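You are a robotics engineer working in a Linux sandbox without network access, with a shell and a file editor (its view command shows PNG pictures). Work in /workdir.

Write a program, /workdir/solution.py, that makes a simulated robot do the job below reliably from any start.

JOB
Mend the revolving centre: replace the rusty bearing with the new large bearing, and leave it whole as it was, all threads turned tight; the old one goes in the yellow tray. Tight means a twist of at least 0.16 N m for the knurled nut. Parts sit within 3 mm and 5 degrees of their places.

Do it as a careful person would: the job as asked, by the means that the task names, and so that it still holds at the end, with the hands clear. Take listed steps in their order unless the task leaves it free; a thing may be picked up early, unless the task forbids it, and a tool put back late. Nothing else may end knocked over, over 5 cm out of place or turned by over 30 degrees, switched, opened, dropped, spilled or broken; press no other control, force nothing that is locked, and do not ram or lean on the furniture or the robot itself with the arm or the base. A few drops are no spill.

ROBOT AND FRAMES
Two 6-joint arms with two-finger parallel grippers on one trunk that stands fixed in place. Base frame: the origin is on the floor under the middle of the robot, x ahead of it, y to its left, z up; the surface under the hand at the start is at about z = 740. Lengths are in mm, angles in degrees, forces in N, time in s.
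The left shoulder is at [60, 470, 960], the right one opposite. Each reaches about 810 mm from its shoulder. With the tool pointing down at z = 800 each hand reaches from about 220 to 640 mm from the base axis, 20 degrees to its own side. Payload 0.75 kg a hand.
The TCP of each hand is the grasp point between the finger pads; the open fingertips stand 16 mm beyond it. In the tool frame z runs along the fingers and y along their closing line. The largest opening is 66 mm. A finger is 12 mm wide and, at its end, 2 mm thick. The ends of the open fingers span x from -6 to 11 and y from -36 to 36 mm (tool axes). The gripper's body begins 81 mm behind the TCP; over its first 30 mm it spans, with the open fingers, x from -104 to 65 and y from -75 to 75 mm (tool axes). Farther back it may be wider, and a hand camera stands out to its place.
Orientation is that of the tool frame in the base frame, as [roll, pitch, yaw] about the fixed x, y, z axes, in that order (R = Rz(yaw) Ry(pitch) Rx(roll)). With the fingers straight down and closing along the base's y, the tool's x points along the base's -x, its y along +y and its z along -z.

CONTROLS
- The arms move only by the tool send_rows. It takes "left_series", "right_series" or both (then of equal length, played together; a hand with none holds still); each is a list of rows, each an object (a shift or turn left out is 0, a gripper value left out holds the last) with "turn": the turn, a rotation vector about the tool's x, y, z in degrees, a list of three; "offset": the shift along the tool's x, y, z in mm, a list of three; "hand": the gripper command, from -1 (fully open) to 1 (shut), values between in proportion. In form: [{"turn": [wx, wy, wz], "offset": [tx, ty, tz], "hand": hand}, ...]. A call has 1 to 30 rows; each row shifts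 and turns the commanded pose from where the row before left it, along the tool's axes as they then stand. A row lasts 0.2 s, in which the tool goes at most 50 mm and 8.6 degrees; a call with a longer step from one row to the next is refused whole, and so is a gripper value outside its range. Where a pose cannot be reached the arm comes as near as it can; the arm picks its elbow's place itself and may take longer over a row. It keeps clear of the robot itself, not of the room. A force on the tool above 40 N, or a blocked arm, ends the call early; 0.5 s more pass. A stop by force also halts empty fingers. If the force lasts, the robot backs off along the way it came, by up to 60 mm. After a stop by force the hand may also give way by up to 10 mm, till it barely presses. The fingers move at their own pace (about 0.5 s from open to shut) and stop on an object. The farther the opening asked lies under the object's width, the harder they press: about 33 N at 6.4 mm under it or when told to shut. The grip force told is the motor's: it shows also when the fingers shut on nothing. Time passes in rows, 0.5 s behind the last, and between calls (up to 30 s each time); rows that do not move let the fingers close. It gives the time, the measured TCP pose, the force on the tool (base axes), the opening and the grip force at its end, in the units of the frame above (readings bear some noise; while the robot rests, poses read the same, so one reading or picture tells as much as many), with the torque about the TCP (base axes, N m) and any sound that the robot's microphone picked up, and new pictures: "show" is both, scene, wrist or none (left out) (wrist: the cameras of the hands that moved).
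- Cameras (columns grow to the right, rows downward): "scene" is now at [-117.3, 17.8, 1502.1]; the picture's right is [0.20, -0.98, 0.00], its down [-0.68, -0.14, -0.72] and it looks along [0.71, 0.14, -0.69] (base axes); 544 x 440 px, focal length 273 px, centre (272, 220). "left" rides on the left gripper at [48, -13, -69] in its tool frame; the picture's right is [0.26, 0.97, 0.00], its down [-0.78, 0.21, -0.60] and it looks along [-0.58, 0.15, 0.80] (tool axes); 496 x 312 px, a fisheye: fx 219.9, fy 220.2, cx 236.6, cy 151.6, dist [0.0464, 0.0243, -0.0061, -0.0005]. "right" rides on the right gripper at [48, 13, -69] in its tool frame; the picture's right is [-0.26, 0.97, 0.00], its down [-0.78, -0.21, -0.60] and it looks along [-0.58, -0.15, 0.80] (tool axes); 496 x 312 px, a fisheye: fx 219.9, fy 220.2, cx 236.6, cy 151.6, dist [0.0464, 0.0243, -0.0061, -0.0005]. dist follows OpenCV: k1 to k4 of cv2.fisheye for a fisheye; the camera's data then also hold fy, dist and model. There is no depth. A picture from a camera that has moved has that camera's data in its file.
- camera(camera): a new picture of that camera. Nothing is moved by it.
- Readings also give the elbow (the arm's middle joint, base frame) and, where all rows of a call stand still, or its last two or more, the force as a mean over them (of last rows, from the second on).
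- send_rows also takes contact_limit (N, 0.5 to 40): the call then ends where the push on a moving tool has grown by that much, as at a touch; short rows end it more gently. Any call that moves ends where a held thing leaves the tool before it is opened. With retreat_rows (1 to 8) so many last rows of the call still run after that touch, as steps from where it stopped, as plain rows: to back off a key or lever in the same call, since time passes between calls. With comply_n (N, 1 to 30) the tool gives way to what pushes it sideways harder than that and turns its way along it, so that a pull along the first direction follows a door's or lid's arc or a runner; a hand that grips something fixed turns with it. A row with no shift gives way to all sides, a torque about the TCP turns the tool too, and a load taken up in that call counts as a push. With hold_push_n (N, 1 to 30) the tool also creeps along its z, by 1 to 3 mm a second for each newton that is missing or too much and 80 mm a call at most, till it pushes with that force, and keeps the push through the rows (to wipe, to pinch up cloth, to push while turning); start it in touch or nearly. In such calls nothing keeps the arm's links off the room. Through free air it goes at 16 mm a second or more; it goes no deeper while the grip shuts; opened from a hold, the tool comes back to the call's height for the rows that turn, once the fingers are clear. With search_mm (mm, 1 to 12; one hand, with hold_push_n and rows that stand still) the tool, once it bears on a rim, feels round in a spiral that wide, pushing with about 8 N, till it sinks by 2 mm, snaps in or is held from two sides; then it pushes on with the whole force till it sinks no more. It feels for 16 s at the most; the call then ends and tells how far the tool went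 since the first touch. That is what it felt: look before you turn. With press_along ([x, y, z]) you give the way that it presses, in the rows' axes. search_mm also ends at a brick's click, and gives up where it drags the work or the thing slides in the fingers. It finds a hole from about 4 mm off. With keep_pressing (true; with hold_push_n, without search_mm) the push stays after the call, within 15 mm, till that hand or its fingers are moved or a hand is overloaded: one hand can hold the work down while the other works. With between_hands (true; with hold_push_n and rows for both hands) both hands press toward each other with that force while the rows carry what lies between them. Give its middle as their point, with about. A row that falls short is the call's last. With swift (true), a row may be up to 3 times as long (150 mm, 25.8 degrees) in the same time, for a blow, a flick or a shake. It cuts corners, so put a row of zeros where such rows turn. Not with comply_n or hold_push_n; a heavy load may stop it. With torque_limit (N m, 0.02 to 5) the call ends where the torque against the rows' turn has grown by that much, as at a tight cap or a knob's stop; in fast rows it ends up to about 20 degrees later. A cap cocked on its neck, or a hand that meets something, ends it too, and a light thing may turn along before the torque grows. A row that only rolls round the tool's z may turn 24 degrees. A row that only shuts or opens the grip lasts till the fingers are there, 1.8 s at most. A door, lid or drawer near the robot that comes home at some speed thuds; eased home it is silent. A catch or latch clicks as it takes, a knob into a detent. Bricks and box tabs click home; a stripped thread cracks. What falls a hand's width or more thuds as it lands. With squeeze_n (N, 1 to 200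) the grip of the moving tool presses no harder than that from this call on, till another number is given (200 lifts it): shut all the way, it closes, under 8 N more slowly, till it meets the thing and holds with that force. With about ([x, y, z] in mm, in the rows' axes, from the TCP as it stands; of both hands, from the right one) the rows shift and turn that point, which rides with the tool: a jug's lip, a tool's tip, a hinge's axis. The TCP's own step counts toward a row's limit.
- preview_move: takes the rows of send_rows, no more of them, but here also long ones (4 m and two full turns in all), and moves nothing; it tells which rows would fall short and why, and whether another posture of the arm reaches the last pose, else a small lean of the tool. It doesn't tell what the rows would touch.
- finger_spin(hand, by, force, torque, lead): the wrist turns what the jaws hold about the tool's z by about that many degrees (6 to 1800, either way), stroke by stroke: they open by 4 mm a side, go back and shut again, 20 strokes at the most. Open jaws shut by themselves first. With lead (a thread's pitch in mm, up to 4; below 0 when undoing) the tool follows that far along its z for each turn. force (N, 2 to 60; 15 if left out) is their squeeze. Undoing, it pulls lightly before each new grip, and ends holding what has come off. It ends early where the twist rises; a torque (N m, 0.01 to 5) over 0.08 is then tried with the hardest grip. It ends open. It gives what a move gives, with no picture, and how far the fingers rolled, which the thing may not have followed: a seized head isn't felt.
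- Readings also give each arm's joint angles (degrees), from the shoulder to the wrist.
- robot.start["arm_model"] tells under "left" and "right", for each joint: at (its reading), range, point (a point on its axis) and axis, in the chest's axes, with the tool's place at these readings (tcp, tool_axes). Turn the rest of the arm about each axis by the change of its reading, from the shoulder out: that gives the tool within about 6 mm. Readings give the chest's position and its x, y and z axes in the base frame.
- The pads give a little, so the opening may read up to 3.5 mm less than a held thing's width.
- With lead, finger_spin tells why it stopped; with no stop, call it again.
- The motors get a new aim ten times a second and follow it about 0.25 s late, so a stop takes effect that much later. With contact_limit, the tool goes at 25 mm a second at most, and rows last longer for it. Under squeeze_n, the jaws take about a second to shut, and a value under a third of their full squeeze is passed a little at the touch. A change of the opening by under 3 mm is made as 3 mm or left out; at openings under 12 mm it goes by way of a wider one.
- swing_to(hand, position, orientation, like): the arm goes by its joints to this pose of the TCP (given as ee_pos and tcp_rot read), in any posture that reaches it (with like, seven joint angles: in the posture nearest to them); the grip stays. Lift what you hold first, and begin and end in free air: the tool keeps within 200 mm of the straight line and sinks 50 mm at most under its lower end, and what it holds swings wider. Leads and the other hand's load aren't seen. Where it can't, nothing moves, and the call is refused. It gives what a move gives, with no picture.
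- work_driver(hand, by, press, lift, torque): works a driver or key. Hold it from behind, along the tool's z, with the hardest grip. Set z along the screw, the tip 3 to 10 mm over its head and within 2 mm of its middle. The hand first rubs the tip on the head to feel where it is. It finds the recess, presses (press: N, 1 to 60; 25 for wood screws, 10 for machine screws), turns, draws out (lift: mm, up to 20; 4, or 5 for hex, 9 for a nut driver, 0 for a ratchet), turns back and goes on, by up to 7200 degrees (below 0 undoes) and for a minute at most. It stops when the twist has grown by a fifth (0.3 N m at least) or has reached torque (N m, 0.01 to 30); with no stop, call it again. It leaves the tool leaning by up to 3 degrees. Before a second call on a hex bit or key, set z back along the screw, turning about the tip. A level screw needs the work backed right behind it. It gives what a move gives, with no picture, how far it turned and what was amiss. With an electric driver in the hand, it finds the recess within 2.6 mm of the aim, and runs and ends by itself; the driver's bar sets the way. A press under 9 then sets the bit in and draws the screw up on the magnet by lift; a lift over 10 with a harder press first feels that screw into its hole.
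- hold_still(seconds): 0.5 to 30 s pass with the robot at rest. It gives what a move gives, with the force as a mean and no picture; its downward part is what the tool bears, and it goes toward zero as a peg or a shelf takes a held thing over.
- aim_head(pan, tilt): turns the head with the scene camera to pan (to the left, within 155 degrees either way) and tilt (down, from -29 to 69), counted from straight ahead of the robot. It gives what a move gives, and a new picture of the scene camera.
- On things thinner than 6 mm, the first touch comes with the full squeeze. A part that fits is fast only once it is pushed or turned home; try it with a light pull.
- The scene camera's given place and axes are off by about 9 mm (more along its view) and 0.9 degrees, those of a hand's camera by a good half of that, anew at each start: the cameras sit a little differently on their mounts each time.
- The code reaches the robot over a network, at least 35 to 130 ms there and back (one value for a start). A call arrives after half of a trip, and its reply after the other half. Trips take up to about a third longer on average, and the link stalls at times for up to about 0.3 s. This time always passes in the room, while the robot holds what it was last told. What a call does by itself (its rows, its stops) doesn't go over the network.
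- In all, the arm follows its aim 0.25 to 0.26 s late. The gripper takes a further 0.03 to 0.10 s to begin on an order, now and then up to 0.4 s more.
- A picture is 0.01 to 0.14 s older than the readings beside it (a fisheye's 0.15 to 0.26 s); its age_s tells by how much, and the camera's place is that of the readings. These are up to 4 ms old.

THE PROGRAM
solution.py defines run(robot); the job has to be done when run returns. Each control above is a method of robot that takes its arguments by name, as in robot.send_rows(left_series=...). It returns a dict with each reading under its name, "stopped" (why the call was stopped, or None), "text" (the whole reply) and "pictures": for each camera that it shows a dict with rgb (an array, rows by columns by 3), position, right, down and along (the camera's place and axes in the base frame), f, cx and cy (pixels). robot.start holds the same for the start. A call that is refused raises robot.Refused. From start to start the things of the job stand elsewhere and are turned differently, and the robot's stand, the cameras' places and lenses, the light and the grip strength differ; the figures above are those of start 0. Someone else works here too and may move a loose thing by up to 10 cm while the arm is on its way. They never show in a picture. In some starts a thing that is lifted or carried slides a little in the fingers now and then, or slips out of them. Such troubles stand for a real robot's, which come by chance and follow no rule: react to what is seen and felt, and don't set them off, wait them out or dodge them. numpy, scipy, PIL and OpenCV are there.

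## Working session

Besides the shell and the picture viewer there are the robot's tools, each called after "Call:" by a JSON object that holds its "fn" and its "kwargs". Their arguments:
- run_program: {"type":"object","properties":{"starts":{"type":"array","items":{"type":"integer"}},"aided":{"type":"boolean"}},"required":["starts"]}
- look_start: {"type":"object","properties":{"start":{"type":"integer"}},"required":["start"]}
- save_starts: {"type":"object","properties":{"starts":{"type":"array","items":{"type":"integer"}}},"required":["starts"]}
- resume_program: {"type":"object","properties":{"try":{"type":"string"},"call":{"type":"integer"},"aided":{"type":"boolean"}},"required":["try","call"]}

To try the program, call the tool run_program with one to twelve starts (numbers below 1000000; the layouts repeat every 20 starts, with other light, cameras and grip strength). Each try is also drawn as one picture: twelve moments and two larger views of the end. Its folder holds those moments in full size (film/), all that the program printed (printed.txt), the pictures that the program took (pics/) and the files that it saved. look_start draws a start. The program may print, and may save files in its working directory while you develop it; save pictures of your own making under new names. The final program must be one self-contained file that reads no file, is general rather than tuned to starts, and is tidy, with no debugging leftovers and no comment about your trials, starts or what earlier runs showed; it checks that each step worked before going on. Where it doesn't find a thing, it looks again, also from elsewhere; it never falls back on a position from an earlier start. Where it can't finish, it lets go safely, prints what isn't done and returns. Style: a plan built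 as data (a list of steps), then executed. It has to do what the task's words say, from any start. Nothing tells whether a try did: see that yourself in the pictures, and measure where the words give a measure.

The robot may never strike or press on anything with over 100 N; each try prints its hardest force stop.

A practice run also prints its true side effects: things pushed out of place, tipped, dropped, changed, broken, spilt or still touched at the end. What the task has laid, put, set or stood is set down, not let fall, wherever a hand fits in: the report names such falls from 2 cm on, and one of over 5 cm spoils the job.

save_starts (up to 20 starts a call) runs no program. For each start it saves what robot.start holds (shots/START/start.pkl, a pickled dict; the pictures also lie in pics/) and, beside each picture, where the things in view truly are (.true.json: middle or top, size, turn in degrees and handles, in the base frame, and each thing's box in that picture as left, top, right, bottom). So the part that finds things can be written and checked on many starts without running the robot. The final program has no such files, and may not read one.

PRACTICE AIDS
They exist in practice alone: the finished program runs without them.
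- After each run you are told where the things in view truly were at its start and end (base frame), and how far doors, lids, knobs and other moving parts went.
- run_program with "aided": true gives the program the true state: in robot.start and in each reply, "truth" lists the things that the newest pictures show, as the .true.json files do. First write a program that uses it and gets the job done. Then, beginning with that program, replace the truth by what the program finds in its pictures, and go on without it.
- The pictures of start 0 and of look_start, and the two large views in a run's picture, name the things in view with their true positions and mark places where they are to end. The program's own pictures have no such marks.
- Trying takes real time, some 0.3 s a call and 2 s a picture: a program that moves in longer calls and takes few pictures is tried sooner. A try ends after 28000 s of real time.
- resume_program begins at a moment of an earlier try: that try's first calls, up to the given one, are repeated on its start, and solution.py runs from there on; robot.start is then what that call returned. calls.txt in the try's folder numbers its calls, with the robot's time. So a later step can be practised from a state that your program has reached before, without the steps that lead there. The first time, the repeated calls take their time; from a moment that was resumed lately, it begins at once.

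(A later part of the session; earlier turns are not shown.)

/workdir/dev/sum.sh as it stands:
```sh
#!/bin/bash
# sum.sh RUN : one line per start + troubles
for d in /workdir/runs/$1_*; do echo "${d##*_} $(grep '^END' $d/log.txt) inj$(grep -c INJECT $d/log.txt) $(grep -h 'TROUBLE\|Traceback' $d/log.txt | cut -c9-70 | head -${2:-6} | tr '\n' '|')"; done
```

```bash
cd /workdir; rm -f dev/plan.txt; ls dev; wc -l dev/core.py dev/bench.py dev/job.py
```

```text
an1.py
an10.py
an11.py
an12.py
an13.py
an14.py
an15.py
an16.py
an17.py
an18.py
an19.py
an2.py
an20.py
an3.py
an4.py
an5.py
an6.py
an7.py
an8.py
an9.py
bench.py
build.sh
cal_finger.py
cal_parts.py
cal_stand.py
cam.py
cands.pkl
core.py
core_v1.py
dbg.py
ed.py
exp1.py
exp2.py
exp3.py
exp4.py
exp5.py
exp6.py
exp7.py
exp8.py
exp9.py
exp_base.py
fallen.pkl
final_034.py
final_038.py
fit.py
job.py
job_v1.py
kin.py
lib.py
mock.py
mont.py
plan_drop.txt
plan_knock.txt
plot.py
resume.txt
scored.pkl
st.py
standfit.pkl
sum.sh
  777 dev/core.py
  304 dev/bench.py
  940 dev/job.py
 2021 total
```

```bash
cd /workdir; bash dev/sum.sh 041 2>&1 | head -80; ls runs/041_start272
```

```text
start260 END t1092 inj0 
start262 END t1190 inj0 knock the arm was stopped: a row fell short|knock the arm was stopped: a row fell short|stand the flanged collar is no longer where it was|
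start264 END t1032 inj0 
start267 END t1025 inj0 
start269 END t1266 inj0 stand the knurled nut has left the fingers|
start272 END t1082 inj0 stand the flanged collar has left the fingers|recover the fingers missed the flanged collar|stand the fingers missed the flanged collar|stand the flanged collar has left the fingers|remove the small bearing has left the fingers|remove the fingers missed the small bearing|
start275 END t1130 inj0 knock the flanged collar is no longer where it was|knock the arm was stopped: stopped in row 5 (left hand): the a|
start276 END t1276 inj0 knock the flanged collar has left the fingers|stand the knurled nut has left the fingers|remove the brass spacer has left the fingers|knock the small bearing is no longer where it was|
calls.txt
film
film.png
log.pkl
log.txt
pics
printed.txt
solution.py
v001.jpg
v002.jpg
v003.jpg
v004.jpg
v005.jpg
v006.jpg
v007.jpg
v008.jpg
v009.jpg
v010.jpg
v011.jpg
v012.jpg
v013.jpg
v014.jpg
v015.jpg
v016.jpg
v017.jpg
v018.jpg
v019.jpg
v020.jpg
v021.jpg
v022.jpg
v023.jpg
v024.jpg
v025.jpg
v026.jpg
v027.jpg
v028.jpg
v029.jpg
v030.jpg
v031.jpg
v032.jpg
v033.jpg
v034.jpg
v035.jpg
v036.jpg
v037.jpg
v038.jpg
v039.jpg
v040.jpg
v041.jpg
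v042.jpg
v043.jpg
v044.jpg
v045.jpg
v046.jpg
v047.jpg
v048.jpg
v049.jpg
v050.jpg
v051.jpg
v052.jpg
v053.jpg
v054.jpg
v055.jpg
v056.jpg
v057.jpg
v058.jpg
v059.jpg
v060.jpg
v061.jpg
v062.jpg
v063.jpg
v064.jpg
v065.jpg
v066.jpg
v067.jpg
v068.jpg
v069.jpg
v070.jpg
v071.jpg
v072.jpg
v073.jpg
v074.jpg
v075.jpg
v076.jpg
v077.jpg
v078.jpg
v079.jpg
v080.jpg
v081.jpg
v082.jpg
v083.jpg
v084.jpg
v085.jpg
v086.jpg
v087.jpg
v088.jpg
```

```bash
cd /workdir; cat dev/job.py | sed -n 1,480p
```

```text
# ---------------------------------------------------------------- the job

AXIS = np.zeros(2)
OVER_SPINDLE = 178.0
HELD_SPREAD = spread_of(1.5, 0.4, 2.0, 0.7, 5.0, 0.01)
MOST_LEAN = 50
SWERVES = np.array(sorted(range(-150, 151, 5), key=abs))
STROKE = 240
ATTEMPTS = 8

# Twists as the wrist reads them, with about 0.1 N m of its own friction: a tight nut, and one that is at its stop.
TIGHT, AT_STOP = 0.31, 0.44

# Ways in which a fallen part may rest: the headings to try, and how loosely they hold.
ON_END = [0], spread_of(3, 3, 0.5, 0.5, 0.5, 0.01)
LYING = range(0, 360, 30), spread_of(0.6, 4, 4, 9, 1, 0.01)
PROPPED = range(0, 360, 60), spread_of(3, 3, 3, 9, 9, 0.01)


def grip_on(part, lean=0.0):
    """The part's frame in the tool's when it is well held."""
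    rise = np.sin(np.radians(lean))
    if lean < MOST_LEAN:
        height, pad = max(part.tips + 4, 5 + 7 * rise), [(1.2 if part is NUT else 1.8) + 4 * rise, 0, 12]
    else:
        height, pad = np.clip(part.waist, 9.5 * (lean == MOST_LEAN), part.height - 9 * (lean > 120)), [3.5, 0, 11]
    return pose(pad) @ inverse(pose(height * UP, hand_axes(0, lean)))


def least_tilt(lean):
    """How a hand with that lean against a part's axis sets it down: standing, on its side or on its head."""
    return 90 * int(np.ceil((lean - MOST_LEAN) / 90))


def laid(part, lean):
    return part.resting(least_tilt(lean))


def span_for(part):
    return min(66.0, 2 * part.radius + 14)


def round_about(count):
    """A small shift off the axis, another one each time."""
    return turn([0, 0, 137 * count])[:2, 0] * (0.9 + 0.2 * count)


class Job:
    def __init__(self, robot):
        self.robot = robot
        self.arms = [Arm(robot, side, pose(TABLE_HEIGHT * UP)) for side in ("left", "right")]
        self.glances = itertools.cycle([(0, 50), (14, 46), (-14, 54), (0, 40)])
        self.swerves = itertools.cycle([0, 20, -20])
        self.worker = self.busy = self.bench = self.lost = None
        self.searched, self.failed_grips = [], []

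    # seeing

    def view(self, arm, target, distance, swerve=0.0, ahead=15.0):
        """A free pose from which the hand's camera sees a point from about that far, clear of the fingers."""
        way = np.array([-np.sin(np.radians(ahead)), 0, np.cos(np.radians(ahead))])
        for farther in range(0, 200, 15):
            for lean, aside in itertools.product((0, 18, -18), (0, 30, -30)):
                axes = hand_axes(arm.outward(target) + swerve + aside, lean)
                sight = arm.mount[:3, 3] * [1, 0, 1] + (distance + farther) * way
                goal = arm.lean_in(pose(target - axes @ sight, axes), target)
                if self.bench.clears(apply(goal, self.points(arm)), 18, 22) and arm.at_ease(goal, arm.opening, 8):
                    return goal
        raise Trouble("there is no room for a look")

    def points(self, arm):
        points = hand_points(arm, arm.opening)
        if arm.held:
            rims = np.vstack([circle(radius, height, 8) for radius, height in arm.held.shape.profile])
            return np.vstack([points, apply(arm.hold, rims[:, :3])])
        return points

    def screens(self, arm):
        screens = [arm.finger_screen()]
        if arm.held:
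            screens.append((arm.held.outline, inverse(arm.camera_in_tool()) @ arm.hold))
        return screens

    def column(self, arm, but=None):
        """The spindle and the parts on it, as screens."""
        camera = inverse(arm.camera())
        return [(SPINDLE, camera)] + [(part.outline, camera @ pose(foot * UP))
                                      for part, foot in self.bench.stack.items() if part is not but]

    def overlook(self):
        return Picture(self.robot.camera(camera="scene")["pictures"]["scene"])

    def look(self, arm):
        picture = arm.picture()
        arm.drift()
        shot(arm, picture)  #D
        return picture

    def see_stand(self, arm, picture):
        bodies = [(Plate(), self.bench.plate), (SPINDLE, pose())]
        whole = NUT in self.bench.stack and not arm.calibrated
        bodies += [(part.shape if whole and part in (CONE, NUT) else part.outline, pose(foot * UP))
                   for part, foot in self.bench.stack.items()]
        return arm.learn(lambda state: inverse(arm.camera(state)), picture, bodies, self.screens(arm), 0.45)

    def see_held(self, arm, picture):
        """Measures how the part sits in the fingers, and returns whether it is still held well."""
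        part, camera = arm.held, inverse(arm.camera_in_tool())
        fit = Fit(picture, [(part.shape, pose())], [arm.finger_screen()] + self.column(arm))
        found = fit.solve(camera @ arm.hold, HELD_SPREAD, 4)
        if found.share < 0.55:
            found = max(found, fit.solve(camera @ arm.hold, 9 * HELD_SPREAD, 8), key=lambda other: other.share)
        FITS.append((fit, found))  #D
        say('    held %.2f' % found.share, found.step, 'truth', truth(arm.held, self.bench), 'est', (arm.camera() @ found.frame)[:3, 3], 'hold', (inverse(camera) @ found.frame)[:3, 3] - grip_on(part, arm.lean)[:3, 3])  #D
        if found.share < 0.38:
            return False
        arm.hold[:3, 3] = (inverse(camera) @ found.frame)[:3, 3]
        aside, _, out = arm.hold[:3, 3] - grip_on(part, arm.lean)[:3, 3]
        return np.hypot(*found.step[3:5]) < 6 and -4 < aside < 4.5 and -5 < out < 4

    def see_on_spindle(self, arm, picture, part):
        """The height at which the part sits on the spindle, or None if it is not seen there."""
        camera, screens = inverse(arm.camera()), self.screens(arm) + self.column(arm, part)
        fit = Fit(picture, [(part.shape, pose())], screens)
        found = max((fit.solve(camera @ pose(height * UP), spread_of(0.7, 0.7, 2, 1, 1, 0.01))
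                     for height in np.arange(part.seat, SPINDLE_TOP + 2, 4)),
                    key=lambda found: found.share * (found.weight > 15))
        foot = (arm.camera() @ found.frame)[:3, 3]
        view = PlanView(picture, arm.camera(), foot, 90, foot[2] + part.height, 1.0, screens[:2])
        FITS.append((fit, found))  #D
        say('    on spindle', part.name, '%.2f %.2f' % (found.share, view.middle_misfit(part.top)), foot, truth(part, self.bench))  #D
        return foot[2] if found.share > 0.45 and view.middle_misfit(part.top) < 0.55 else None

    def calibrate(self, arm):
        """Learns the arm's errors from views of the stand and of its own fingers."""
        seen = 0
        for swerve, distance, opening in ((0, 290, 66), (45, 225, 45), (-30, 225, 56), (20, 330, 66), (-50, 260, 45)):
            arm.open_to(opening)
            self.travel(arm, self.view(arm, 50 * UP, distance, swerve, 22))
            picture = self.look(arm)
            arm.learn(lambda state: inverse(arm.camera_in_tool(state)), picture,
                      [(Fingers(arm.opening), pose())], (), 0.5)
            seen += self.see_stand(arm, picture)
            if seen == 3:
                break
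        else:
            raise Trouble("the stand could not be measured")
        say('  calibrated', arm.side, arm.state)  #D
        arm.calibrated = True
        if arm is self.worker:
            self.bench.plate = level_frame(AXIS, 0, arm.unturn_stand()) @ self.bench.plate
            self.bench.trunk = arm.base[0, 3] + TRUNK_FRONT

    def misfits(self, arm, picture, part, middle, half):
        """A plan view round a place, and how unlike the standing part each of its cells is."""
        view = PlanView(picture, arm.camera(), middle, half, part.height, 1.0, self.screens(arm))
        misfit = view.rings(part.paint) + (self.bench.heights(view.grid, 0, self.bench.places) > 0)
        if part is RUSTY:
            misfit = np.where(self.bench.in_tray(view.grid, -part.radius), view.rings(part.top), misfit)
        return view, misfit

    def doubt(self, arm, picture, part, misfit, place):
        """How doubtful it is that the part stands at about that place, and its foot there."""
        if misfit > 0.45:
            return 1.0, None
        fit = Fit(picture, [(part.shape, pose())], self.screens(arm))
        rise = 0.4 if arm is self.worker else 2.5
        standing = level_frame(place, TRAY_FLOOR * self.bench.in_tray(place, 0))
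        found = fit.solve(inverse(arm.camera()) @ standing, spread_of(2, 2, rise, 0.4, 0.4, 0.01), 3)
        FITS.append((fit, found))  #D
        say('    scan', part.name, '%.2f %.2f' % (misfit, found.share), (arm.camera() @ found.frame)[:3, 3], truth(part, self.bench))  #D
        return misfit - 0.3 * found.share if found.share > part.crisp else 1.0, (arm.camera() @ found.frame)[:3, 3]

    def scan(self, arm, picture):
        """Notes where the loose parts in a picture stand now, and returns their feet."""
        sightings, seen = [], {}
        for part, last in self.bench.places.items():
            view, misfit = self.misfits(arm, picture, part, last, 135)
            near = view.within(25, last)
            for cells, most in ((misfit + ~near, 0.23), (misfit + near, 0.14)):
                doubt, foot = self.doubt(arm, picture, part, *view.best(cells))
                if doubt < most:
                    sightings.append((doubt, part, foot))
        eye = arm.camera()[:3, 3]
        for _, part, foot in sorted(sightings, key=lambda sighting: sighting[0]):
            top = foot + part.height * UP
            if part not in seen and not any(other.outline.hides(np.array([top - spot]), eye - spot, 2)[0]
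                                            for other, spot in seen.items()):
                seen[part] = foot
        self.bench.places.update({part: foot[:2] for part, foot in seen.items()})
        return seen

    def blob(self, arm, picture, part, place):
        """Where near a place the part's colours show, or None."""
        alike = [(other.outline, inverse(arm.camera()) @ level_frame(spot, 0))
                 for other, spot in self.bench.places.items() if other is not part and other.colour == part.colour]
        view = PlanView(picture, arm.camera(), place, 100, part.radius / 2 + part.height / 4, 2.0,
                        self.screens(arm) + self.column(arm) + alike)
        free = self.bench.heights(view.grid, 0, [part]) <= 15
        like = cv2.GaussianBlur(view.like(part) * free, (0, 0), 0.6 * part.radius / view.cell)
        misfit, place = view.best(1 - like * view.within(35, place))
        say('    blob', part.name, '%.2f' % misfit, place)  #D
        return place if 1 - misfit > 0.4 * part.crisp else None

    def see_anyhow(self, arm, picture, part, place, foot):
        """The frame of a part that may have fallen anyhow at a place, or None.

        foot is where the part seems to stand on the table, if it does.
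        """
        camera, centre = inverse(arm.camera()), pose(part.height / 2 * UP)
        fit = Fit(picture, [(part.shape, inverse(centre))], self.screens(arm) + self.column(arm))
        standing, to_beat = None, 0.0
        if foot is not None:
            standing = pose(foot)
            to_beat = fit.refine(camera @ standing @ centre, 0.01 * np.eye(6), np.zeros(6), [2])[3] + 0.07
        if to_beat > 0.8:
            return standing
        ground, least = self.bench.heights(place, 0, [part]), part.crisp + 0.12
        rests = [(0, ON_END)] + [(180, ON_END)] * (not part.reversible) + [(tilt, LYING) for tilt in part.lying]
        if self.bench.heights(place, part.radius + 4, [part]) > 0:
            rests, least = rests + [(20, PROPPED), (45, PROPPED)], least + 0.12
        view = PlanView(picture, arm.camera(), place, 30 + 1.3 * part.height, 0, 2.0, self.screens(arm))
        guesses = [(view.fill(part, level_frame(place, ground, heading) @ part.resting(tilt), 12)[1], spread)
                   for tilt, (headings, spread) in rests for heading in headings]
        fits = [fit.solve(camera @ guess @ centre, spread, tries) for guess, spread in guesses for tries in (0, 3)]
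        frames = [(found.share, arm.camera() @ found.frame @ inverse(centre))
                  for found in fits if found.weight > 20 and found.share > 0.7 * part.crisp]
        rated = [(share, view.fill(part, frame)[0], frame)
                 for share, frame in frames if not self.bench.overlaps(part, frame)]
        share, fill, frame = max(rated, key=lambda each: each[0] + 0.6 * each[1], default=(0, 0, pose()))
        FITS.append((fit, next((f for f in fits if f.share == share), fits[0])))  #D
        say('    anyhow', part.name, '%.2f least %.2f beat %.2f fill %.2f' % (share, least, to_beat, fill), (frame @ centre)[:3, 3] - centre[:3, 3], 't%.0f' % tilt_of(frame), truth(part, self.bench))  #D
        sure = share > to_beat and fill > 0.7 * part.crisp and share + 0.3 * fill > least
        as_seen = foot is not None and tilt_of(frame) < 10 and frame[2, 3] < foot[2] + 6
        return frame if sure and not as_seen else standing

    def see_again(self, arm, part, frame):
        """The part's frame as it is measured from just over it."""
        picture, camera = self.look(arm), inverse(arm.camera())
        fit = Fit(picture, [(part.shape, pose())], self.screens(arm) + self.column(arm))
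        spread = spread_of(2, 2, 0.4 + tilt_of(frame) / 5 + (180 - tilt_of(arm.where)) / 20, 1, 1, 0.01)
        found = fit.solve(camera @ frame, np.minimum(spread, 9), 3)
        FITS.append((fit, found))  #D
        say('    again', part.name, '%.2f' % found.share, found.step, (arm.camera() @ found.frame @ pose(part.height / 2 * UP))[:3, 3] - part.height / 2 * UP, truth(part, self.bench))  #D
        if found.share < 0.8 * part.crisp:
            self.scan(arm, picture)
            raise Trouble(f"the {part.name} is no longer where it was")
        return pose((arm.camera() @ found.frame)[:3, 3], frame[:3, :3])

    def inspect(self, arm, part, place, fallen):
        """Looks at a place from close by, and returns the part's frame if it stands there, or lies fallen."""
        for near in (15, 20, 40):
            self.travel(arm, self.view(arm, np.r_[place, part.height], 140, next(self.swerves)))
            picture = self.look(arm)
            foot = self.scan(arm, picture).get(part)
            spot = foot[:2] if foot is not None else self.blob(arm, picture, part, place) if fallen else None
            if spot is None:
                break
            if np.linalg.norm(spot - place) < near + 10 * (foot is not None):
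                return self.see_anyhow(arm, picture, part, spot, foot)
            place = spot
        return None

    def suspects(self, part, last):
        """Places where a lost part may lie: where the head sees something new, and where it cannot see.

        The likeliest and least searched come first.
        """
        def rank(suspect):
            place, doubt = suspect
            visits = sum(np.linalg.norm(place - other) < 25 for other in self.searched)
            return doubt + np.linalg.norm(place - last) / 150 + 1.5 * visits

        self.withdraw()
        hidden = [(turn([0, 0, angle])[:2, 0] * off, 0.5) for off in (70, 130) for angle in (0, 45, -45)]
        suspects = sorted([*self.bench.changes(self.overlook(), part), (last, 0.0), *hidden], key=rank)
        return [place for place, _ in suspects if self.bench.heights(place, 0, self.bench.places) < 30][:16]

    def search(self, arm, part):
        """The part's frame: looks where it was last seen, then wherever else it may be."""
        last = self.bench.places[part]
        frame = self.inspect(self.use(arm), part, last, False)
        for place in self.suspects(part, last) if frame is None else ():
            say('    search', part.name, place, truth(part, self.bench))  #D
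            self.searched.append(place)
            self.bench.places[part] = place
            nearest = min(self.arms, key=lambda other: other.distance(place) - 150 * (other is arm))
            frame = self.inspect(self.use(nearest), part, place, True)
            if frame is not None:
                break
        if frame is None:
            self.bench.places[part] = last
            raise Trouble(f"the {part.name} is not to be found")
        self.bench.places[part] = apply(frame, part.height / 2 * UP)[:2]
        return frame

    def find(self, arm, part):
        """The foot of a part on the table, which is stood up there first if it has fallen awkwardly."""
        for _ in range(5):
            frame = self.search(arm, part)
            if tilt_of(frame) < 6 and frame[2, 3] < 5 and not self.bench.in_tray(frame[:2, 3], 0):
                return frame[:3, 3]
            way = self.way_to_fallen(part, frame)
            if way is None:
                raise Trouble(f"no hand gets at the fallen {part.name}")
            self.pick(*way)
            self.park()
        raise Trouble(f"the {part.name} does not stand up")

    def strays(self, arm, place, level, ground):
        """Looks at the place for the held part from low down, and returns the cells that are not bare ground."""
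        radius = arm.held.radius
        self.travel(arm, self.view(arm, np.r_[place, level], 120 + 2.5 * radius, ahead=6))
        picture = self.look(arm)
        self.scan(arm, picture)
        view = PlanView(picture, arm.camera(), place, 140, level, 2.0, self.screens(arm))
        near = view.within(radius + 20, place) & (cv2.erode(view.seen.astype(np.uint8), np.ones((9, 9))) > 0)
        say('    strays', (near & ~ground(view)).sum(), near.sum())  #D
        return view.grid[near & ~ground(view)]

    def find_tray(self, arm):
        """Notes where the tray is now, and returns the picture that shows it."""
        for swerve, distance in ((0, 330), (40, 400), (-40, 400)):
            self.travel(arm, self.view(arm, self.bench.tray[:3, 3], distance, swerve, 10))
            picture = self.look(arm)
            tray = PlanView(picture, arm.camera(), self.bench.tray[:2, 3], 200, 20, 2, self.screens(arm)).tray()
            say('  tray', None if tray is None else tray[:2, 3], self.bench.tray[:2, 3])  #D
            if tray is not None:
                self.bench.tray = tray
                return picture
        raise Trouble("the tray is not to be found")

    # moving about

    def rest(self, arm):
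        side = 1 if arm.side == "left" else -1
        goal = inverse(arm.stand) @ pose([310, 430 * side, 1040], hand_axes(0))
        if arm is self.busy:
            self.travel(arm, goal)
        else:
            arm.swing(goal)

    def use(self, arm):
        """Lets the other arm withdraw, and makes this one ready."""
        if self.busy not in (None, arm):
            self.rest(self.busy)
        self.busy = arm
        if not arm.calibrated:
            self.calibrate(arm)
        return arm

    def travel(self, arm, goal):
        """Up, across over whatever stands between, and down to the goal."""
        points, start = self.points(arm), arm.where
        far = np.linalg.norm(goal[:2, 3] - start[:2, 3]) > 40
        for level in range(55 if far else 0, 300, 6):
            first, last = (arm.lean_in(shifted(end, max(0, level - apply(end, points)[:, 2].min()) * UP))
                           for end in (start, goal))
            if self.bench.clears(np.array([apply(frame, points) for frame in arm.arc(first, last, 12)]), 14, 22):
                break
        else:
            raise Trouble("there is no clear way")
        if not arm.aim_known:
            self.go(arm, arm.line(start, first, 10))
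            arm.swing(first)
            start = first
        up, down = (arm.line(a, b, pace) if np.linalg.norm(gap(a, b)[:3]) > 2 else []
                    for a, b, pace in ((start, first, 14), (last, goal, 15)))
        self.go(arm, up + arm.arc(first, last, 25) + down)

    def go(self, arm, poses, **options):
        stopped = not arm.follow(poses, **options)
        self.check_grip(arm)
        if stopped:
            raise Trouble(f"the arm was stopped: {arm.reply['stopped']}")

    def go_to(self, arm, goal, pace, **options):
        self.go(arm, arm.line(arm.where, goal, pace), **options)

    # holding

    def grips(self, arm, part):
        return -5 < arm.opening - 2 * part.radius < 2.5

    def check_grip(self, arm):
        part = arm.held
        if part and not self.grips(arm, part):
            say('    GRIP', part.name, arm.opening, self.foot(arm))  #D
            self.bench.places[part] = self.foot(arm)[:2]
            self.lost, arm.held = part, None
            raise Trouble(f"the {part.name} has left the fingers")

    def grasp(self, arm, part, frame, lean=0):
        arm.shut()
        if not self.grips(arm, part):
            say('    MISS', part.name, arm.opening, truth(part, self.bench))  #D
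            raise Trouble(f"the fingers missed the {part.name}")
        arm.held, arm.hold, arm.lean = part, inverse(arm.where) @ frame, lean
        arm.hold[1, 3] = 0.0
        self.bench.places.pop(part, None)
        self.bench.stack.pop(part, None)

    def release(self, arm):
        part, foot = arm.held, self.foot(arm)
        if self.on_spindle(arm):
            self.bench.stack[part] = max(foot[2], part.seat)
        else:
            self.bench.places[part] = apply(arm.where @ arm.hold, part.height / 2 * UP)[:2]
        arm.held = None
        arm.ease()
        arm.open_to(span_for(part))

    def open_clear(self, arm):
        """Opens an empty hand. Shut fingers may have dipped into a bore, so they are drawn up first."""
        arm.ease()
        for _ in range(3):
            if arm.opening < 4:
                self.go_to(arm, shifted(arm.where, 25 * UP), 6)
            arm.open_to(arm.span)
            if arm.opening > 25:
                return
            arm.shut()
        raise Trouble("the fingers do not open")

    def foot(self, arm):
        return apply(arm.where, arm.hold[:3, 3])

    def on_spindle(self, arm):
        foot = self.foot(arm)
        return np.linalg.norm(foot[:2]) < 15 and foot[2] < SPINDLE_TOP + 3

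    def holding(self, arm, place, height, heading):
        """The tool's pose that puts the held part's foot there."""
        return level_frame(place, height, heading) @ laid(arm.held, arm.lean) @ inverse(arm.hold)

    # choosing arms and spots; a carrier is an arm with the lean of its hand

    @property
    def upright(self):
        return self.worker, 0

    def choose_worker(self):
        """Makes the arm that is nearer to the spindle the working one."""
        self.arms.sort(key=lambda arm: arm.distance(AXIS))
        self.worker = self.arms[0]
        self.use(self.worker)

    def fits(self, arm, part, goal, margin, skip=()):
        """Whether the hand, open round the part, clears the table and all else at a pose that is easy to reach."""
        hand = hand_points(arm, span_for(part))
        points = apply(goal, hand)
        fresh = all(np.abs(gap(goal, failed)).max() > 15 for failed in self.failed_grips)
        return (fresh and np.all(points[:, 2] > np.where(hand[:, 2] < -30, 14, -1))
                and self.bench.clears(points, margin, margin / 2, (part, *skip))
                and arm.at_ease(goal, span_for(part), margin))

    def heading_for(self, carrier, part, place, skip=(), least=6):
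        """A heading with which the carrier takes or leaves the part at that place, or None.

        A part that is not left standing has to lie so that it can be turned further up from there.
        """
        arm, lean = carrier
        onward = least_tilt(lean) + MOST_LEAN - 90 if lean > MOST_LEAN else lean
        hands = [laid(part, lean) @ inverse(grip_on(part, each)) for each in {lean, onward}]
        goals = {heading: [level_frame(place, 0, heading) @ hand for hand in hands]
                 for heading in arm.outward(place) + SWERVES}
        headings = [heading for heading in goals if all(arm.reaches(goal, least / 3) for goal in goals[heading])]
        for margin, heading in itertools.product(range(15, least - 1, -3), headings):
            if all(self.fits(arm, part, goal, margin, skip) for goal in goals[heading]):
                return heading
        return None

    def carriers(self, part, place, skip=()):
        """The carriers that serve for the part at that place, the handiest first."""
        ways = [(self.upright, 6)] + [((arm, lean), least) for least, most in ((12, 33), (6, 45))
                                      for lean in range(0, most + 1, 3) for arm in self.arms]
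        return (carrier for carrier, least in ways if self.heading_for(carrier, part, place, skip, least) is not None)
```

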